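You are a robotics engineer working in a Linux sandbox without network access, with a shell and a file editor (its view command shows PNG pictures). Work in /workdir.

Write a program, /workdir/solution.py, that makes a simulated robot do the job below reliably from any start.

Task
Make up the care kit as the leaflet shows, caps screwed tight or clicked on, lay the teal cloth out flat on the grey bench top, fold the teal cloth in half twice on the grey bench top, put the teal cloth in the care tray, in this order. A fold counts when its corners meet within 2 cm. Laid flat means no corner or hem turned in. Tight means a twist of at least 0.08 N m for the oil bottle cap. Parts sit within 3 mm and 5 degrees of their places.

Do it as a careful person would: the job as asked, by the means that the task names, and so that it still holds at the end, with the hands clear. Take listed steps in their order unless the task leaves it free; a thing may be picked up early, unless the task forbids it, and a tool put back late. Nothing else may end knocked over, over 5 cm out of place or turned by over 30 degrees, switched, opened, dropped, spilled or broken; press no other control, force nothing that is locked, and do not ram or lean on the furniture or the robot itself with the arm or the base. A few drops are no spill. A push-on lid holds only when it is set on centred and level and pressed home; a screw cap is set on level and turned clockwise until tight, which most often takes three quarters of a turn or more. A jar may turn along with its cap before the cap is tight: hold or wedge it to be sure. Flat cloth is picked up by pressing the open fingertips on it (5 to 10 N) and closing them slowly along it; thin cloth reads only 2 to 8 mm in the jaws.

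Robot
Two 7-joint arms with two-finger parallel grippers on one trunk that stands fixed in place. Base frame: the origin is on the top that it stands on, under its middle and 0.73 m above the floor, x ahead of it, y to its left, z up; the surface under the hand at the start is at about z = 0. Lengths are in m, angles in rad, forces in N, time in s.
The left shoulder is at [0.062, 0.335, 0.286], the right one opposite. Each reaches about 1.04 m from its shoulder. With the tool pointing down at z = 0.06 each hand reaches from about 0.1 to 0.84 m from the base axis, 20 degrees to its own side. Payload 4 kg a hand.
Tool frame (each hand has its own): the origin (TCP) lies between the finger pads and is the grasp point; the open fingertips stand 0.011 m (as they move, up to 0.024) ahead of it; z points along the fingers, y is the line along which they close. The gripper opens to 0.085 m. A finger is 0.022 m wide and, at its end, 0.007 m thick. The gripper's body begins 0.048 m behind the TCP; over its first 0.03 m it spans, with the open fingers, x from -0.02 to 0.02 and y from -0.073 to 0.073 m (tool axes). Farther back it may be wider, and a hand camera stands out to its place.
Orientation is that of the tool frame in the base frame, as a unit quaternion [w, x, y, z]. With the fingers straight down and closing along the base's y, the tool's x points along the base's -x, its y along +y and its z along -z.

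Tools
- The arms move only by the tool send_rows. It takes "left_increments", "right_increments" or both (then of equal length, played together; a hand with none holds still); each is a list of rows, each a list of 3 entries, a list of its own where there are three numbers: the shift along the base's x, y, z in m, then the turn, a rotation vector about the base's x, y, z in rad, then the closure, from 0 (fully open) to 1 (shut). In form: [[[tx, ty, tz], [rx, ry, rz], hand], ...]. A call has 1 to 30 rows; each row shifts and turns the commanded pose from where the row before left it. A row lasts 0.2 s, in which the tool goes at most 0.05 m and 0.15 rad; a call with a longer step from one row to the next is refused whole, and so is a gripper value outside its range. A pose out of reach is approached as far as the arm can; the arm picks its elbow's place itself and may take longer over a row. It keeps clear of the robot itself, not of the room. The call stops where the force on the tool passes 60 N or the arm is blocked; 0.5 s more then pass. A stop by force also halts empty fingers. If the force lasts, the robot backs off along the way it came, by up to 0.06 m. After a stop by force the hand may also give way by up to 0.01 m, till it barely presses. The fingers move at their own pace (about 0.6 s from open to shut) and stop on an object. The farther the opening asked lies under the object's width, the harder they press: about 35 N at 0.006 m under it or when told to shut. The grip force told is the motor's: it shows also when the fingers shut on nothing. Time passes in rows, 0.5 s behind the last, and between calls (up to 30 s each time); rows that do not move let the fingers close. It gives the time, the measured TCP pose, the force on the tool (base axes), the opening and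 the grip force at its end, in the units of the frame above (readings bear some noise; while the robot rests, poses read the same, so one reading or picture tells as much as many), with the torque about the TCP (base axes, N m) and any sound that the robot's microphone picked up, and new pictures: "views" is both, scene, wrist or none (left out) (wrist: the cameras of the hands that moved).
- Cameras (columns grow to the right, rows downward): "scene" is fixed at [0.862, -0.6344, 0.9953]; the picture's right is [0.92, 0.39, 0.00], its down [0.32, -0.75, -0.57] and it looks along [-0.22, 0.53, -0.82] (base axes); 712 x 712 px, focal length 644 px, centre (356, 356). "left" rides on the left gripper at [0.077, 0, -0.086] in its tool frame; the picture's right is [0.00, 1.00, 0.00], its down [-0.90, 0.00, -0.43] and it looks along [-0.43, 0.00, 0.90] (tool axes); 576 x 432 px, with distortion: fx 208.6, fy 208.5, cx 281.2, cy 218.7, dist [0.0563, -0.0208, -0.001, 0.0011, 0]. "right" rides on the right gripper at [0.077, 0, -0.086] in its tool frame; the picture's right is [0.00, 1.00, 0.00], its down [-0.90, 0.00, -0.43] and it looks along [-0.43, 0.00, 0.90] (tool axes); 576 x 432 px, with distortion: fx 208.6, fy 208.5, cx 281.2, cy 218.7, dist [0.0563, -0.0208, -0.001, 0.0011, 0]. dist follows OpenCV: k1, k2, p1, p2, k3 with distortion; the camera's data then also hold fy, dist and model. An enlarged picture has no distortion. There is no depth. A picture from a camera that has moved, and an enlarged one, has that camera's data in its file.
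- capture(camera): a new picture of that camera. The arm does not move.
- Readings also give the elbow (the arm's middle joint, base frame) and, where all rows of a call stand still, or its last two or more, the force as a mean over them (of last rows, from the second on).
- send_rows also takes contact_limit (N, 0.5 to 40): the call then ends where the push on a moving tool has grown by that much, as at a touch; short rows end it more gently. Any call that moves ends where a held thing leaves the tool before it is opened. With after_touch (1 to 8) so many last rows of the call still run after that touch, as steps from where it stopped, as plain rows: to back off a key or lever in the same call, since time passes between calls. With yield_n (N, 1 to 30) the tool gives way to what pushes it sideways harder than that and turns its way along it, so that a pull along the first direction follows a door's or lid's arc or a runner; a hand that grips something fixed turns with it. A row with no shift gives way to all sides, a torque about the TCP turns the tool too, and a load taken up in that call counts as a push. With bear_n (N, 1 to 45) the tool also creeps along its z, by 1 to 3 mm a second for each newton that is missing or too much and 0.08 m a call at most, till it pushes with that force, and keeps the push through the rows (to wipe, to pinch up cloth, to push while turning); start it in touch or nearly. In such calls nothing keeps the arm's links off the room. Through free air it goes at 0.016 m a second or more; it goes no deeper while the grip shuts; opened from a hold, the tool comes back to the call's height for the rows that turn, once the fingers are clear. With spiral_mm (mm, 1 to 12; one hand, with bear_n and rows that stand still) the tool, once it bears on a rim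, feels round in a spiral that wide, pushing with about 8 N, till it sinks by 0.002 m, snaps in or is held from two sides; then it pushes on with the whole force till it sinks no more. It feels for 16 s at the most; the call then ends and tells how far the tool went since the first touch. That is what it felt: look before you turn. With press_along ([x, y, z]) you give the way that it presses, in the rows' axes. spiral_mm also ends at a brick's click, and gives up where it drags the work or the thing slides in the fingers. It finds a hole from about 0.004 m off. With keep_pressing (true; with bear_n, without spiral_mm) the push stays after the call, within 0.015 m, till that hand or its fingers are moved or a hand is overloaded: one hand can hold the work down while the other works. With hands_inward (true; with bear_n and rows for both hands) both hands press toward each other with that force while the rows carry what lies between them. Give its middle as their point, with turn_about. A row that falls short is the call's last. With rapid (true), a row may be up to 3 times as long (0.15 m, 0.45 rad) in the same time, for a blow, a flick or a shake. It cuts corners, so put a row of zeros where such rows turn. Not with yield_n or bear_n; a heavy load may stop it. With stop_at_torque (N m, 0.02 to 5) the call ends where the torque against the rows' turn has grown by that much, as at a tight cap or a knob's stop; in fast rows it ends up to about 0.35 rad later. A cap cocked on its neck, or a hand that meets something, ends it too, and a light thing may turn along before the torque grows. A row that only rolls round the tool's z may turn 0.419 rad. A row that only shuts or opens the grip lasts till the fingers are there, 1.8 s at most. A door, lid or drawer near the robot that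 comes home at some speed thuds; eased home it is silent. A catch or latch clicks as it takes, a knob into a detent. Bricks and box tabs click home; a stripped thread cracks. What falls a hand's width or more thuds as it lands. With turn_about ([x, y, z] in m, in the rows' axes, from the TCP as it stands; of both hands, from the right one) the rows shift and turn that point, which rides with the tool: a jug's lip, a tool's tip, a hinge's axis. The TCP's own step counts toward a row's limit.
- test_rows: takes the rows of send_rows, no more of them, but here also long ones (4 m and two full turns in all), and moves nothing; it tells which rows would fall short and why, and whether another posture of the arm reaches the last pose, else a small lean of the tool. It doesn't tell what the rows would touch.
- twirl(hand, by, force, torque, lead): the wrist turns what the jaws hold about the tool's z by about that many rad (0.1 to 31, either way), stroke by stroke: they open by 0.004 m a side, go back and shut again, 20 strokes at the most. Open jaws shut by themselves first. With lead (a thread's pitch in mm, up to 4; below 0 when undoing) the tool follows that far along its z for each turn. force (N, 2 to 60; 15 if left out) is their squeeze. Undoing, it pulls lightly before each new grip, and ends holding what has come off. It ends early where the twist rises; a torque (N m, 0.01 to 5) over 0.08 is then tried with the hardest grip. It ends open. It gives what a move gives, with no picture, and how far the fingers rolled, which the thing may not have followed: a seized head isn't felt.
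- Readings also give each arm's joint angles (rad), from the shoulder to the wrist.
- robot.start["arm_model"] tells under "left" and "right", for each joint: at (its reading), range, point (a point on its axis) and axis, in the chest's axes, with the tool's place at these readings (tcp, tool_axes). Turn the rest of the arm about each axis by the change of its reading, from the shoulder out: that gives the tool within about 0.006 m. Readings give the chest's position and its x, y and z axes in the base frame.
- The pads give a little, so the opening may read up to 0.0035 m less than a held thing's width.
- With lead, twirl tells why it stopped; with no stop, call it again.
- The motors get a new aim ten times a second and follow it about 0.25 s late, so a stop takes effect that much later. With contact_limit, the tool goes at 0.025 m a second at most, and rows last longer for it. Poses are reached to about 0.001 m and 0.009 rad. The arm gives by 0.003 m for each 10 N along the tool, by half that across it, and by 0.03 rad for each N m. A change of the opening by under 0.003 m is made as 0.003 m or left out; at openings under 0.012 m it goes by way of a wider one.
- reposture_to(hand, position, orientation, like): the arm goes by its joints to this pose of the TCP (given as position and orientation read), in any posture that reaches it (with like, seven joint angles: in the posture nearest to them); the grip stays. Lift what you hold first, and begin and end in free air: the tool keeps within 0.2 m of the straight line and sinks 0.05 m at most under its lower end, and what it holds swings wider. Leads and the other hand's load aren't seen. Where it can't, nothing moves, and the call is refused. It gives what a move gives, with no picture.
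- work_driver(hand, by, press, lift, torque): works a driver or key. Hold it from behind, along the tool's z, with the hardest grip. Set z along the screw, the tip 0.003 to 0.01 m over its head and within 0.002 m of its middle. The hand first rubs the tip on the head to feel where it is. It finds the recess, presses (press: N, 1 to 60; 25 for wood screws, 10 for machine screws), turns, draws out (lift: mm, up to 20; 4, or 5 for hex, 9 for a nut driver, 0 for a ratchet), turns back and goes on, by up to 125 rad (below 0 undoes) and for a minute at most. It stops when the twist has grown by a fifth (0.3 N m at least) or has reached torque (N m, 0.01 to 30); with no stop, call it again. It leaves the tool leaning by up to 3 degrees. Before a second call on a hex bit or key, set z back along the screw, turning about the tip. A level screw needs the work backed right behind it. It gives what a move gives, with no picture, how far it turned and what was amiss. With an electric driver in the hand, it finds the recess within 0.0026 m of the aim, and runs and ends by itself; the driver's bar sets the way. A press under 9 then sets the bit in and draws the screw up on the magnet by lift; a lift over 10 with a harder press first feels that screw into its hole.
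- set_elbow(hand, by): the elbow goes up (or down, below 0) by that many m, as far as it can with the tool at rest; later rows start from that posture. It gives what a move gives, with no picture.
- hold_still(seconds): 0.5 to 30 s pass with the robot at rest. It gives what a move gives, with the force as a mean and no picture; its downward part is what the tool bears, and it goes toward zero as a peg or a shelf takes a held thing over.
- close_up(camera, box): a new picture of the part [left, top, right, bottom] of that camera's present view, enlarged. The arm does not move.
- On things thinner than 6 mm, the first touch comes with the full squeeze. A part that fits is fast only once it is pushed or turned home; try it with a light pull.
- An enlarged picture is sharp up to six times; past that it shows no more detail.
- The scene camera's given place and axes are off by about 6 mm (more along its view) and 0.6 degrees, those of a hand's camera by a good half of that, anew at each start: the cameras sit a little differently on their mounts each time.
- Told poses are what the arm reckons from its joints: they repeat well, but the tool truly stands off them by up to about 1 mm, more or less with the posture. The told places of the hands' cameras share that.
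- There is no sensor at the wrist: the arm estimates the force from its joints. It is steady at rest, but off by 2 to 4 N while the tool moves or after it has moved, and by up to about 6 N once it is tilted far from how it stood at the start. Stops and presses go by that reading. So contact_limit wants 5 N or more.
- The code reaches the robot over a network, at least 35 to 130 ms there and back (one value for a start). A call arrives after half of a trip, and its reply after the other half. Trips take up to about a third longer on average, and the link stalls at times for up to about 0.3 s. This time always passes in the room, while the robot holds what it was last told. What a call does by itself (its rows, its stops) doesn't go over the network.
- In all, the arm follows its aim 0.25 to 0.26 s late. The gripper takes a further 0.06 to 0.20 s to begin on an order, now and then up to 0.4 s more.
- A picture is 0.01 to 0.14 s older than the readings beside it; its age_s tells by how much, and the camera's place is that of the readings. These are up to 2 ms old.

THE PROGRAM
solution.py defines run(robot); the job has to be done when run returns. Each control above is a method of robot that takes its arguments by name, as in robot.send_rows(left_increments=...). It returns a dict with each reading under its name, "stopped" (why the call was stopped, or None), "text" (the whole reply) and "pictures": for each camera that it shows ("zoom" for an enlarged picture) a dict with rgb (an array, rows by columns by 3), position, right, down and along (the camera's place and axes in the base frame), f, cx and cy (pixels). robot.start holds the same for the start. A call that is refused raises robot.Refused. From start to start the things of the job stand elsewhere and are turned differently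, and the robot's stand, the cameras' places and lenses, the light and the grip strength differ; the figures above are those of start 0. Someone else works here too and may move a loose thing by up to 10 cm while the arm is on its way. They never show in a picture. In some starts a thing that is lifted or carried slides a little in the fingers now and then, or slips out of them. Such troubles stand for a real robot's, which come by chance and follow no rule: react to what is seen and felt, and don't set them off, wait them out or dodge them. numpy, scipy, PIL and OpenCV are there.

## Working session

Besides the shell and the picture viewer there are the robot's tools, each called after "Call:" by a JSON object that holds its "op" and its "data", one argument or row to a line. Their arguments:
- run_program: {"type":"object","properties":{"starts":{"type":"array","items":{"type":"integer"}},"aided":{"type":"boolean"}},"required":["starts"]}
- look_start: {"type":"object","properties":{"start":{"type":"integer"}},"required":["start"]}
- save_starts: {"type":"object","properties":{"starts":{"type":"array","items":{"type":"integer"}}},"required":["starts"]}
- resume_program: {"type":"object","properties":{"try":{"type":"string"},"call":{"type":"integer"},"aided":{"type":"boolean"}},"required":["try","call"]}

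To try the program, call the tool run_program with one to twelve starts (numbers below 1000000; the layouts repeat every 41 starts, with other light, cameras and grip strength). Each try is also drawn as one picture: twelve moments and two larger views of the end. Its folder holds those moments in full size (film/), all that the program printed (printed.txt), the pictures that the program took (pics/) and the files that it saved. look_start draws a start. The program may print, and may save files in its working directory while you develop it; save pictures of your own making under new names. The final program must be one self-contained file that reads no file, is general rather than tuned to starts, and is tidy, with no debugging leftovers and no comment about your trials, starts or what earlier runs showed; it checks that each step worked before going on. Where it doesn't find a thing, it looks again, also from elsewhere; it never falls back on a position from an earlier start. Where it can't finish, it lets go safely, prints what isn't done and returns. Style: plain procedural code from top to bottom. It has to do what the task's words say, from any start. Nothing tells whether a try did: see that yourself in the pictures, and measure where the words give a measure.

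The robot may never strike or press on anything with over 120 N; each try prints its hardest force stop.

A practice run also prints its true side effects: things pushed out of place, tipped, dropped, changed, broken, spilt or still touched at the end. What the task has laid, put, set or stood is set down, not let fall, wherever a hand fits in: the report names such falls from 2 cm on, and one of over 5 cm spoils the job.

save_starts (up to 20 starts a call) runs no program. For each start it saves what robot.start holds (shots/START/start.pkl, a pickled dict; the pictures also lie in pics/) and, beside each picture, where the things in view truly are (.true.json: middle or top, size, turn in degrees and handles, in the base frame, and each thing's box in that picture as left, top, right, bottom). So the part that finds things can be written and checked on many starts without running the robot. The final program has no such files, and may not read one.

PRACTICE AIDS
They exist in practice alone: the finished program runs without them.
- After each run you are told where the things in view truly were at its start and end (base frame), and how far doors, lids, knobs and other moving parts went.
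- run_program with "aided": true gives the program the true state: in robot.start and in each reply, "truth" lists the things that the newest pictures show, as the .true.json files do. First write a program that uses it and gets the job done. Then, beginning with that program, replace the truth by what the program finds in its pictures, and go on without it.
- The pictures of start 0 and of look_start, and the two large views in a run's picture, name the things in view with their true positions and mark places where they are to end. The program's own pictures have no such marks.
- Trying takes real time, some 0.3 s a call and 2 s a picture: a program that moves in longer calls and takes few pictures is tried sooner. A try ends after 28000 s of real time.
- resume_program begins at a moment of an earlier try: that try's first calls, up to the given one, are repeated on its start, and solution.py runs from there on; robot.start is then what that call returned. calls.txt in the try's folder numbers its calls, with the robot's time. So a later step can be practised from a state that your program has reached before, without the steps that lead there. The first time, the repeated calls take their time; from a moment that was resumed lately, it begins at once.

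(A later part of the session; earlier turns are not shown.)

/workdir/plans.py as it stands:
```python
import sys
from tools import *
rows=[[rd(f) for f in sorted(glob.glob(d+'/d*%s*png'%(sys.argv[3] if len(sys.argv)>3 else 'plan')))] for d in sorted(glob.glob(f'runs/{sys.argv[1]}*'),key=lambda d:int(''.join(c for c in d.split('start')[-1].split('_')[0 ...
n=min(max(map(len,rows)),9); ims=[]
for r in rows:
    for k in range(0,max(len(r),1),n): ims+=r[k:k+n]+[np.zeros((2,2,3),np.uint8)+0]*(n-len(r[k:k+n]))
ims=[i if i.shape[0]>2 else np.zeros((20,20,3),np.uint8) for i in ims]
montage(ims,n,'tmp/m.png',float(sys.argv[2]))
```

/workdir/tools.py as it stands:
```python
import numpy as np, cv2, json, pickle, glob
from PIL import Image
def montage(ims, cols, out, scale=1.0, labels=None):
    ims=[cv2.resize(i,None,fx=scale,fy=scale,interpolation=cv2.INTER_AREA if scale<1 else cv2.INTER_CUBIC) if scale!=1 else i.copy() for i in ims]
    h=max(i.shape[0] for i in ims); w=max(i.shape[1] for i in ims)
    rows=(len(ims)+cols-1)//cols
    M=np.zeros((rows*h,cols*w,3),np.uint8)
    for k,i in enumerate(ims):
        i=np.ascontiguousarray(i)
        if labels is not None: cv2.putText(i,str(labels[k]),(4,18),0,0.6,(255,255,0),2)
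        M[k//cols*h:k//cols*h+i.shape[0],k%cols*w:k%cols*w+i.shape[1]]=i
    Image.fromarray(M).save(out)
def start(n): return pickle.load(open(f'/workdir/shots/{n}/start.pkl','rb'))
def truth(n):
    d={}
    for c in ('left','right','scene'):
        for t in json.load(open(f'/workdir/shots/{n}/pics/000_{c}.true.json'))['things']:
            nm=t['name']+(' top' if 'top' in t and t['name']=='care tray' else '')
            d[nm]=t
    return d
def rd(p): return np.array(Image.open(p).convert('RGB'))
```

Call:
{"op": "run_program", "data": {
  "starts": [0,2,7,9,11,14],
  "aided": true
}}

```text
start 0: the program ran to its end; ended at 184 s after 78 calls; force stops 0; side effects: none; picture: runs/008_start0/film.png
truly, at the start (base frame, m): care tray middle [0.551, 0.288, 0.015], turned 82.0 degrees; beeswax tin middle [0.685, 0.477, 0.028], turned -174.0 degrees; wood soap bottle middle [0.551, 0.453, 0.054], turned 161.0 degrees; worktop oil bottle middle [0.49, 0.464, 0.061], turned 92.0 degrees; oil bottle cap middle [0.442, 0.526, 0.015], turned -42.0 degrees; soap bottle cap middle [0.55, 0.516, 0.018], turned 160.0 degrees; beeswax tin lid middle [0.62, 0.582, 0.012], turned 62.0 degrees; teal cloth middle [0.516, -0.014, 0.019], its own corners [[0.54, -0.124, 0.001], [0.534, -0.014, 0.001], [0.412, 0.083, 0.011], [0.575, -0.045, 0.001]], 24% lying open; grey bench top top [0.34, 0.113, 0.0], turned 90.0 degrees; care tray top [0.586, 0.284, 0.006], turned 82.0 degrees; worktop care leaflet middle [0.26, 0.112, 0.133], turned 90.0 degrees; care goods board middle [0.573, 0.503, 0.004], turned 92.0 degrees; beige shorts middle [0.217, 0.555, 0.037], its own corners (two of the hem, then the upper outer ends) [[0.226, 0.606, 0.005], [0.107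, 0.599, 0.005], [0.094, 0.49, 0.009], [0.244, 0.465, 0.007]], the middle of its top edge [0.139, 0.536, 0.005], 19% lying open; laser bracket middle [0.76, 0.723, 0.311], slid to -0.0 (shut 0.0, open 0.16); clothes tub middle [0.205, 0.561, 0.03], turned -180.0 degrees
truly, at the end (base frame, m): care tray middle [0.551, 0.288, 0.015], turned 82.0 degrees; beeswax tin middle [0.685, 0.477, 0.028], turned -174.0 degrees; wood soap bottle middle [0.551, 0.453, 0.054], turned 161.0 degrees; worktop oil bottle middle [0.49, 0.464, 0.061], turned 92.0 degrees; oil bottle cap middle [0.442, 0.526, 0.015], turned -42.0 degrees; soap bottle cap middle [0.55, 0.516, 0.018], turned 160.0 degrees; beeswax tin lid middle [0.62, 0.582, 0.012], turned 62.0 degrees; teal cloth middle [0.561, -0.113, 0.004], its own corners [[0.672, 0.032, 0.001], [0.496, 0.03, 0.001], [0.461, -0.254, 0.001], [0.695, -0.253, 0.004]], 76% lying open; grey bench top top [0.34, 0.113, 0.0], turned 90.0 degrees; care tray top [0.586, 0.284, 0.006], turned 82.0 degrees; worktop care leaflet middle [0.26, 0.112, 0.133], turned 90.0 degrees; care goods board middle [0.573, 0.503, 0.004], turned 92.0 degrees
truly, parts that move: laser bracket slides from 0 (shut) to 160 (open) mm: -0 at the start, -0 to -0 on the way, -0 at the end

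start 2: the program ran to its end; ended at 184 s after 73 calls; force stops 0; side effects: none; picture: runs/008_start2/film.png
truly, at the start (base frame, m): care tray middle [0.533, 0.308, 0.015], turned 91.0 degrees; beeswax tin middle [0.644, 0.468, 0.028], turned 90.0 degrees; wood soap bottle middle [0.56, 0.464, 0.054], turned 90.0 degrees; worktop oil bottle middle [0.492, 0.455, 0.061], turned 135.0 degrees; oil bottle cap middle [0.495, 0.531, 0.017], turned 126.0 degrees; soap bottle cap middle [0.502, 0.611, 0.01], turned 169.0 degrees; beeswax tin lid middle [0.623, 0.58, 0.012], turned 44.0 degrees; teal cloth middle [0.571, 0.004, 0.021], its own corners [[0.606, -0.1, 0.001], [0.588, -0.012, 0.002], [0.482, 0.105, 0.001], [0.61, -0.014, 0.035]], 19% lying open; grey bench top top [0.34, 0.112, 0.0], turned 90.0 degrees; care tray top [0.568, 0.308, 0.006], turned 91.0 degrees; worktop care leaflet middle [0.26, 0.112, 0.133], turned 90.0 degrees; care goods board middle [0.56, 0.5, 0.004], turned 90.0 degrees; beige shorts middle [0.217, 0.555, 0.037], its own corners (two of the hem, then the upper outer ends) [[0.227, 0.606, 0.005], [0.107, 0.599, 0.005], [0.095, 0.49, 0.009], [0.244, 0.465, 0.007]], the middle of its top edge [0.14, 0.536, 0.005], 19% lying open; laser bracket middle [0.76, 0.723, 0.311], slid to -0.0 (shut 0.0, open 0.16); clothes tub middle [0.205, 0.561, 0.03], turned 180.0 degrees
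truly, at the end (base frame, m): care tray middle [0.533, 0.308, 0.015], turned 91.0 degrees; beeswax tin middle [0.644, 0.468, 0.028], turned 90.0 degrees; wood soap bottle middle [0.56, 0.464, 0.054], turned 90.0 degrees; worktop oil bottle middle [0.492, 0.455, 0.061], turned 135.0 degrees; oil bottle cap middle [0.495, 0.531, 0.017], turned 126.0 degrees; soap bottle cap middle [0.502, 0.611, 0.01], turned 169.0 degrees; beeswax tin lid middle [0.623, 0.58, 0.012], turned 44.0 degrees; teal cloth middle [0.556, -0.075, 0.014], its own corners [[0.647, 0.011, 0.003], [0.502, -0.024, 0.001], [0.525, -0.243, 0.002], [0.501, -0.027, 0.001]], 32% lying open; grey bench top top [0.34, 0.112, 0.0], turned 90.0 degrees; care tray top [0.568, 0.308, 0.006], turned 91.0 degrees; worktop care leaflet middle [0.26, 0.112, 0.133], turned 90.0 degrees; care goods board middle [0.56, 0.5, 0.004], turned 90.0 degrees
truly, parts that move: laser bracket slides from 0 (shut) to 160 (open) mm: -0 at the start, -0 to -0 on the way, -0 at the end

start 7: the program ran to its end; ended at 236 s after 85 calls; force stops 0; side effects: none; picture: runs/008_start7/film.png
truly, at the start (base frame, m): care tray middle [0.522, 0.293, 0.015], turned 90.0 degrees; beeswax tin middle [0.696, 0.457, 0.026], turned -31.0 degrees; wood soap bottle middle [0.56, 0.464, 0.054], turned 90.0 degrees; worktop oil bottle middle [0.476, 0.464, 0.061], turned 90.0 degrees; oil bottle cap middle [0.476, 0.538, 0.017], turned 90.0 degrees; soap bottle cap middle [0.536, 0.602, 0.01], turned 90.0 degrees; beeswax tin lid middle [0.624, 0.617, 0.007], turned 33.0 degrees; teal cloth middle [0.499, 0.015, 0.018], its own corners [[0.541, -0.095, 0.001], [0.521, 0.005, 0.002], [0.387, 0.109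, 0.001], [0.567, 0.026, 0.01]], 23% lying open; grey bench top top [0.34, 0.113, 0.0], turned 90.0 degrees; care tray top [0.557, 0.293, 0.006], turned 90.0 degrees; worktop care leaflet middle [0.26, 0.112, 0.133], turned 90.0 degrees; care goods board middle [0.56, 0.5, 0.004], turned 90.0 degrees; laser bracket middle [0.76, 0.723, 0.311], slid to -0.0 (shut 0.0, open 0.16); beige shorts middle [0.217, 0.555, 0.037], its own corners (two of the hem, then the upper outer ends) [[0.226, 0.606, 0.005], [0.107, 0.599, 0.005], [0.094, 0.49, 0.009], [0.244, 0.465, 0.007]], the middle of its top edge [0.139, 0.536, 0.005], 19% lying open; clothes tub middle [0.205, 0.561, 0.03], turned -180.0 degrees; blue quick clamp release tab middle [0.507, 0.941, 0.163], slid to -0.0 (shut 0.0, open 0.004)
truly, at the end (base frame, m): care tray middle [0.522, 0.293, 0.015], turned 90.0 degrees; beeswax tin middle [0.696, 0.457, 0.026], turned -31.0 degrees; wood soap bottle middle [0.56, 0.464, 0.054], turned 90.0 degrees; worktop oil bottle middle [0.476, 0.464, 0.061], turned 90.0 degrees; oil bottle cap middle [0.476, 0.538, 0.017], turned 90.0 degrees; soap bottle cap middle [0.536, 0.602, 0.01], turned 90.0 degrees; beeswax tin lid middle [0.624, 0.617, 0.007], turned 33.0 degrees; teal cloth middle [0.486, -0.101, 0.005], its own corners [[0.606, -0.243, 0.006], [0.472, -0.227, 0.001], [0.391, -0.015, 0.001], [0.563, 0.026, 0.007]], 63% lying open; grey bench top top [0.34, 0.113, 0.0], turned 90.0 degrees; care tray top [0.557, 0.293, 0.006], turned 90.0 degrees; worktop care leaflet middle [0.26, 0.112, 0.133], turned 90.0 degrees; care goods board middle [0.56, 0.5, 0.004], turned 90.0 degrees
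truly, parts that move: laser bracket slides from 0 (shut) to 160 (open) mm: -0 at the start, -0 to -0 on the way, -0 at the end; blue quick clamp release tab slides from 0 (shut) to 4 (open) mm: -0 at the start, -0 to -0 on the way, -0 at the end

start 9: the program ran to its end; ended at 213 s after 89 calls; force stops 0; side effects: none; picture: runs/008_start9/film.png
truly, at the start (base frame, m): care tray middle [0.555, 0.289, 0.015], turned 91.0 degrees; beeswax tin middle [0.591, 0.459, 0.028], turned 144.0 degrees; wood soap bottle middle [0.654, 0.535, 0.054], turned -179.0 degrees; worktop oil bottle middle [0.4, 0.446, 0.055], turned 111.0 degrees; oil bottle cap middle [0.515, 0.481, 0.017], turned -146.0 degrees; soap bottle cap middle [0.56, 0.538, 0.018], turned 90.0 degrees; beeswax tin lid middle [0.575, 0.616, 0.007], turned -131.0 degrees; teal cloth middle [0.511, 0.011, 0.019], its own corners [[0.533, -0.102, 0.001], [0.51, 0.001, 0.001], [0.423, 0.113, 0.001], [0.561, -0.009, 0.024]], 21% lying open; grey bench top top [0.34, 0.113, 0.0], turned 90.0 degrees; care tray top [0.59, 0.29, 0.006], turned 91.0 degrees; worktop care leaflet middle [0.26, 0.112, 0.133], turned 90.0 degrees; beige shorts middle [0.217, 0.555, 0.037], its own corners (two of the hem, then the upper outer ends) [[0.226, 0.606, 0.005], [0.106, 0.599, 0.005], [0.093, 0.49, 0.009], [0.243, 0.465, 0.007]], the middle of its top edge [0.138, 0.537, 0.005], 19% lying open; care goods board middle [0.56, 0.5, 0.004], turned 90.0 degrees; clothes tub middle [0.204, 0.561, 0.03], turned 180.0 degrees; laser bracket middle [0.76, 0.723, 0.311], slid to -0.0 (shut 0.0, open 0.16)
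truly, at the end (base frame, m): care tray middle [0.555, 0.289, 0.015], turned 91.0 degrees; beeswax tin middle [0.591, 0.459, 0.028], turned 144.0 degrees; wood soap bottle middle [0.654, 0.535, 0.054], turned -179.0 degrees; worktop oil bottle middle [0.4, 0.446, 0.055], turned 111.0 degrees; oil bottle cap middle [0.515, 0.481, 0.017], turned -146.0 degrees; soap bottle cap middle [0.56, 0.538, 0.018], turned 90.0 degrees; beeswax tin lid middle [0.575, 0.616, 0.007], turned -131.0 degrees; teal cloth middle [0.521, -0.119, 0.003], its own corners [[0.401, 0.03, 0.001], [0.424, -0.248, 0.001], [0.652, -0.276, 0.005], [0.615, -0.004, 0.001]], 85% lying open; grey bench top top [0.34, 0.113, 0.0], turned 90.0 degrees; care tray top [0.59, 0.29, 0.006], turned 91.0 degrees; worktop care leaflet middle [0.26, 0.112, 0.133], turned 90.0 degrees; care goods board middle [0.56, 0.5, 0.004], turned 90.0 degrees
truly, parts that move: laser bracket slides from 0 (shut) to 160 (open) mm: -0 at the start, -0 to -0 on the way, -0 at the end

start 11: the program ran to its end; ended at 198 s after 82 calls; force stops 0; side effects: none; picture: runs/008_start11/film.png
truly, at the start (base frame, m): care tray middle [0.52, 0.302, 0.015], turned 89.0 degrees; beeswax tin middle [0.644, 0.468, 0.028], turned 90.0 degrees; wood soap bottle middle [0.527, 0.443, 0.054], turned 24.0 degrees; worktop oil bottle middle [0.466, 0.451, 0.061], turned -93.0 degrees; oil bottle cap middle [0.454, 0.559, 0.017], turned 8.0 degrees; soap bottle cap middle [0.549, 0.511, 0.018], turned 104.0 degrees; beeswax tin lid middle [0.527, 0.619, 0.007], turned -61.0 degrees; teal cloth middle [0.523, -0.009, 0.018], its own corners [[0.571, -0.115, 0.001], [0.532, -0.025, 0.003], [0.434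, 0.071, 0.001], [0.485, -0.03, 0.001]], 22% lying open; grey bench top top [0.34, 0.112, 0.0], turned 90.0 degrees; care tray top [0.555, 0.301, 0.006], turned 89.0 degrees; worktop care leaflet middle [0.26, 0.112, 0.133], turned 90.0 degrees; care goods board middle [0.56, 0.5, 0.004], turned 90.0 degrees; beige shorts middle [0.217, 0.555, 0.037], its own corners (two of the hem, then the upper outer ends) [[0.227, 0.606, 0.005], [0.107, 0.599, 0.005], [0.095, 0.49, 0.009], [0.244, 0.465, 0.007]], the middle of its top edge [0.14, 0.536, 0.005], 19% lying open; laser bracket middle [0.76, 0.723, 0.311], slid to -0.0 (shut 0.0, open 0.16); clothes tub middle [0.205, 0.561, 0.03], turned 180.0 degrees; blue quick clamp middle [0.495, 0.934, 0.163], turned 90.0 degrees
truly, at the end (base frame, m): care tray middle [0.52, 0.302, 0.015], turned 89.0 degrees; beeswax tin middle [0.644, 0.468, 0.028], turned 90.0 degrees; wood soap bottle middle [0.527, 0.443, 0.054], turned 24.0 degrees; worktop oil bottle middle [0.466, 0.451, 0.061], turned -93.0 degrees; oil bottle cap middle [0.454, 0.559, 0.017], turned 8.0 degrees; soap bottle cap middle [0.549, 0.511, 0.018], turned 104.0 degrees; beeswax tin lid middle [0.527, 0.619, 0.007], turned -61.0 degrees; teal cloth middle [0.569, -0.11, 0.003], its own corners [[0.432, 0.035, 0.001], [0.664, 0.031, 0.001], [0.668, -0.253, 0.001], [0.434, -0.257, 0.005]], 82% lying open; grey bench top top [0.34, 0.112, 0.0], turned 90.0 degrees; care tray top [0.555, 0.301, 0.006], turned 89.0 degrees; worktop care leaflet middle [0.26, 0.112, 0.133], turned 90.0 degrees; care goods board middle [0.56, 0.5, 0.004], turned 90.0 degrees
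truly, parts that move: laser bracket slides from 0 (shut) to 160 (open) mm: -0 at the start, -0 to -0 on the way, -0 at the end; spares carton front bottom flap turns from 90 (shut) to 0 (open) degrees: 0 at the start, 0 to 0 on the way, 0 at the end

start 14: the program ran to its end; ended at 189 s after 73 calls; force stops 1, the hardest at 60 N; side effects: none; picture: runs/008_start14/film.png
truly, at the start (base frame, m): care tray middle [0.543, 0.292, 0.015], turned 92.0 degrees; beeswax tin middle [0.683, 0.454, 0.028], turned -80.0 degrees; wood soap bottle middle [0.56, 0.464, 0.054], turned 90.0 degrees; worktop oil bottle middle [0.476, 0.464, 0.061], turned 90.0 degrees; oil bottle cap middle [0.483, 0.576, 0.013], turned 5.0 degrees; soap bottle cap middle [0.612, 0.542, 0.018], turned -115.0 degrees; beeswax tin lid middle [0.62, 0.62, 0.007], turned -136.0 degrees; teal cloth middle [0.583, 0.059, 0.02], its own corners [[0.635, -0.045, 0.002], [0.607, 0.063, 0.004], [0.471, 0.118, 0.001], [0.634, 0.059, 0.049]], 19% lying open; grey bench top top [0.34, 0.113, 0.0], turned 90.0 degrees; care tray top [0.578, 0.293, 0.006], turned 92.0 degrees; worktop care leaflet middle [0.26, 0.112, 0.133], turned 90.0 degrees; care goods board middle [0.56, 0.5, 0.004], turned 90.0 degrees; beige shorts middle [0.217, 0.555, 0.037], its own corners (two of the hem, then the upper outer ends) [[0.226, 0.606, 0.005], [0.107, 0.599, 0.005], [0.094, 0.49, 0.009], [0.244, 0.465, 0.007]], the middle of its top edge [0.139, 0.536, 0.005], 19% lying open; clothes tub middle [0.205, 0.561, 0.03], turned -180.0 degrees; laser bracket middle [0.76, 0.723, 0.311], slid to -0.0 (shut 0.0, open 0.16)
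truly, at the end (base frame, m): care tray middle [0.543, 0.292, 0.015], turned 92.0 degrees; beeswax tin middle [0.683, 0.454, 0.028], turned -80.0 degrees; wood soap bottle middle [0.56, 0.464, 0.054], turned 90.0 degrees; worktop oil bottle middle [0.476, 0.464, 0.061], turned 90.0 degrees; oil bottle cap middle [0.483, 0.576, 0.013], turned 5.0 degrees; soap bottle cap middle [0.612, 0.542, 0.018], turned -115.0 degrees; beeswax tin lid middle [0.62, 0.62, 0.007], turned -136.0 degrees; teal cloth middle [0.534, -0.205, 0.012], its own corners [[0.565, -0.198, 0.001], [0.592, -0.033, 0.016], [0.544, -0.158, 0.01], [0.543, -0.335, 0.022]], 36% lying open; grey bench top top [0.34, 0.113, 0.0], turned 90.0 degrees; care tray top [0.578, 0.293, 0.006], turned 92.0 degrees; worktop care leaflet middle [0.26, 0.112, 0.133], turned 90.0 degrees; care goods board middle [0.56, 0.5, 0.004], turned 90.0 degrees
truly, parts that move: laser bracket slides from 0 (shut) to 160 (open) mm: -0 at the start, -0 to -0 on the way, -0 at the end
```

```bash
cd /workdir; python3 plans.py 008 0.44; head -2 runs/008_start0/log.txt | cut -c1-900; for s in 0 2 7 9 11 14; do echo == $s; grep -h "STRETCH\|GAPS\|HEM" runs/008_start$s/log.txt | sed 's/\[.*//' | tr '\n' ' '; echo; grep -o "stopped in.*\|OFF.*" runs/008_start$s/log.txt | grep -v "force on the tool changed" | cut -c1-200; done
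```

```text
{stopped:None text:left hand would fall short: row 1, 2 (row 1: joint 6 at its end (1 is at the shoulder); short by 0.27 m and 0.0 rad; another posture of the arm reaches the last pose) left hand would fall short:row 1, 2 (row 1: joint 6 at its end (1 is at the shoulder); short by 0.27 m and 0.0 rad; another posture of the arm reaches the last pose) truth:({name:care tray centre:(0.551 0.288 0.015) size:(0.198 0.27 0.03) yaw:82.0 tilt:0 foot_top_z:(0.0 0.03)} {name:beeswax tin centre:(0.685 0.477 0.028) size:(0.054 0.054 0.04) yaw:-174.0 tilt:0 foot_top_z:(0.008 0.048)} {name:wood soap bottle centre:(0.551 0.453 0.054) size:(0.036 0.036 0.092) yaw:161.0 tilt:0 foot_top_z:(0.008 0.1)} {name:worktop oil bottle centre:(0.49 0.464 0.061) size:(0.042 0.042 0.105) yaw:92.0 tilt:0 foot_top_z:(0.008 0.113)} {name:oil bottle cap centre:(0.442 0.526 0.015) size:(0.029 0.029 0.017) yaw:-42.0 tilt:3
{stopped:None text:every row is in reach every row is in reach: truth:({name:care tray centre:(0.551 0.288 0.015) size:(0.198 0.27 0.03) yaw:82.0 tilt:0 foot_top_z:(0.0 0.03)} {name:beeswax tin centre:(0.685 0.477 0.028) size:(0.054 0.054 0.04) yaw:-174.0 tilt:0 foot_top_z:(0.008 0.048)} {name:wood soap bottle centre:(0.551 0.453 0.054) size:(0.036 0.036 0.092) yaw:161.0 tilt:0 foot_top_z:(0.008 0.1)} {name:worktop oil bottle centre:(0.49 0.464 0.061) size:(0.042 0.042 0.105) yaw:92.0 tilt:0 foot_top_z:(0.008 0.113)} {name:oil bottle cap centre:(0.442 0.526 0.015) size:(0.029 0.029 0.017) yaw:-42.0 tilt:30 foot_top_z:(-0.003 0.032)} {name:soap bottle cap centre:(0.55 0.516 0.018) size:(0.026 0.026 0.019) yaw:160.0 tilt:0 foot_top_z:(0.008 0.027)} {name:beeswax tin lid centre:(0.62 0.582 0.012) size:(0.055 0.055 0.013) yaw:62.0 tilt:12 foot_top_z:(-0.002 0.026)} {name:teal cloth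 centre:(0
== 0
GAPS (0.0014) GAPS (0.0014) GAPS (0.0014) STRETCH 0.2514  HEM 0.2236 0.2855 GAPS (0.0022 0.0022) STRETCH 0.2745  HEM 0.2637 0.2894 GAPS (0.0014 0.0022) STRETCH 0.269  HEM 0.2599 0.289 GAPS (0.0022 0.0022) STRETCH 0.2665  HEM 0.2654 0.2909 GAPS (0.0022 0.0014) STRETCH 0.2616  
OFF)
== 2
GAPS (0.0021) GAPS (0.0023) GAPS (0.0023) GAPS (0.0017) STRETCH 0.2331  GAPS (0.0067) GAPS (0.0017) GAPS (0.0021) GAPS (0.0021) STRETCH 0.312  HEM 0.2186 0.2816 GAPS (0.0057 0.0023) 
OFF) (r 10 [0.5441, -0.1949, 0.3515] e [-5.9, 4.0, 1.5] gap 0.0021 F [-14.2, -3.3, 0.2] q7 1.419 )
OFF) (r 8 [0.5299, -0.11, 0.359] e [4.9, -3.0, -5.0] gap 0.0853 F [-0.4, -0.5, 1.8] q7 1.161 OFF)
OFF) stopped in row 4 (right hand): the held thing left the tool; the commanded pose is now the measured one
OFF) (r 10 [0.648, -0.2818, 0.1183] e [98.0, -50.0, -231.7] gap 0.0023 F [1.3, 0.2, 0.6] q7 -0.82 OFF) stopped in row 3 (left hand): the held thing left the tool; the commanded pose is now the measure
== 7
GAPS (0.0019) GAPS (0.0015) GAPS (0.0015) GAPS (0.0019) STRETCH 0.2453  HEM 0.205 0.2762 GAPS (0.0025 0.0019) STRETCH 0.2539  HEM 0.254 0.2808 GAPS (0.0019 0.0019) STRETCH 0.2538  HEM 0.2431 0.2921 GAPS (0.0056 0.0019) HEM 0.2305 0.2653 GAPS (0.0047 0.0019) STRETCH 0.238  
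OFF) (r 10 [0.5493, -0.23, 0.3505] e [-0.7, 0.4, 0.5] gap 0.0019 F [0.1, 0.2, -0.7] q7 1.47 )
OFF) (r 10 [0.4748, -0.2347, 0.1197] e [-75.2, 2.7, -230.3] gap 0.0019 F [-0.3, 0.1, 1.5] q7 -1.251 OFF) stopped in row 3 (left hand): the held thing left the tool; the commanded pose is now the measu
== 9
GAPS (0.0019) GAPS (0.0016) STRETCH 0.3041  HEM 0.2379 0.2729 GAPS (0.0019 0.0019) STRETCH 0.259  HEM 0.2694 0.2853 GAPS (0.0019 0.0019) STRETCH 0.2621  HEM 0.2602 0.3008 GAPS (0.0019 0.0019) STRETCH 0.2693  HEM 0.2707 0.2909 GAPS (0.0019 0.0019) STRETCH 0.2599  HEM 0.2712 0.2939 GAPS (0.0019 0.0019) STRETCH 0.2632  
== 11
GAPS (0.002) GAPS (0.0028) STRETCH 0.2564  HEM 0.2025 0.2344 GAPS (0.0017 0.0025) STRETCH 0.3293  HEM 0.2449 0.279 GAPS (0.002 0.002) STRETCH 0.2596  HEM 0.2642 0.2868 GAPS (0.002 0.002) STRETCH 0.2617  HEM 0.2786 0.2946 GAPS (0.0 0.002) HEM 0.2808 0.2896 GAPS (0.0056 0.002) STRETCH 0.2672  
== 14
GAPS (0.002) GAPS (0.0016) GAPS (0.0024) GAPS (0.0064) GAPS (0.0024) GAPS (0.0028) GAPS (0.0084) GAPS (0.0016) GAPS (0.0008) 
OFF) (r 13 [0.5442, -0.2513, 0.2932] e [-5.8, -26.6, -56.8] gap 0.002 F [0.6, -0.4, -1.3] q7 1.534 OFF) stopped in row 11 (left hand): the held thing left the tool; the commanded pose is now the measu
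OFF) (r 13 [0.5239, -0.3418, 0.1061] e [-26.1, -121.2, -243.9] gap 0.0024 F [0.1, -0.8, -0.4] q7 1.745 OFF) stopped in row 3 (left hand): the held thing left the tool; the commanded pose is now the me
OFF) (r 10 [0.5621, -0.2122, 0.3015] e [12.1, -43.9, -48.5] gap 0.0024 F [1.0, -5.8, -0.6] q7 1.353 OFF) stops so far: 1, the hardest at 60 N
stopped in row 10 (right hand): the force on the tool passed its limit at 60 N (the readings are from after the stop); the commanded pose is now the measured one
OFF) stops so far: 1, the hardest at 60 N
stopped in row 4 (right hand): the held thing left the tool; the commanded pose is now the measured one
OFF) stops so far: 1, the hardest at 60 N
stopped in row 20 (right hand): the held thing left the tool; the commanded pose is now the measured one
```

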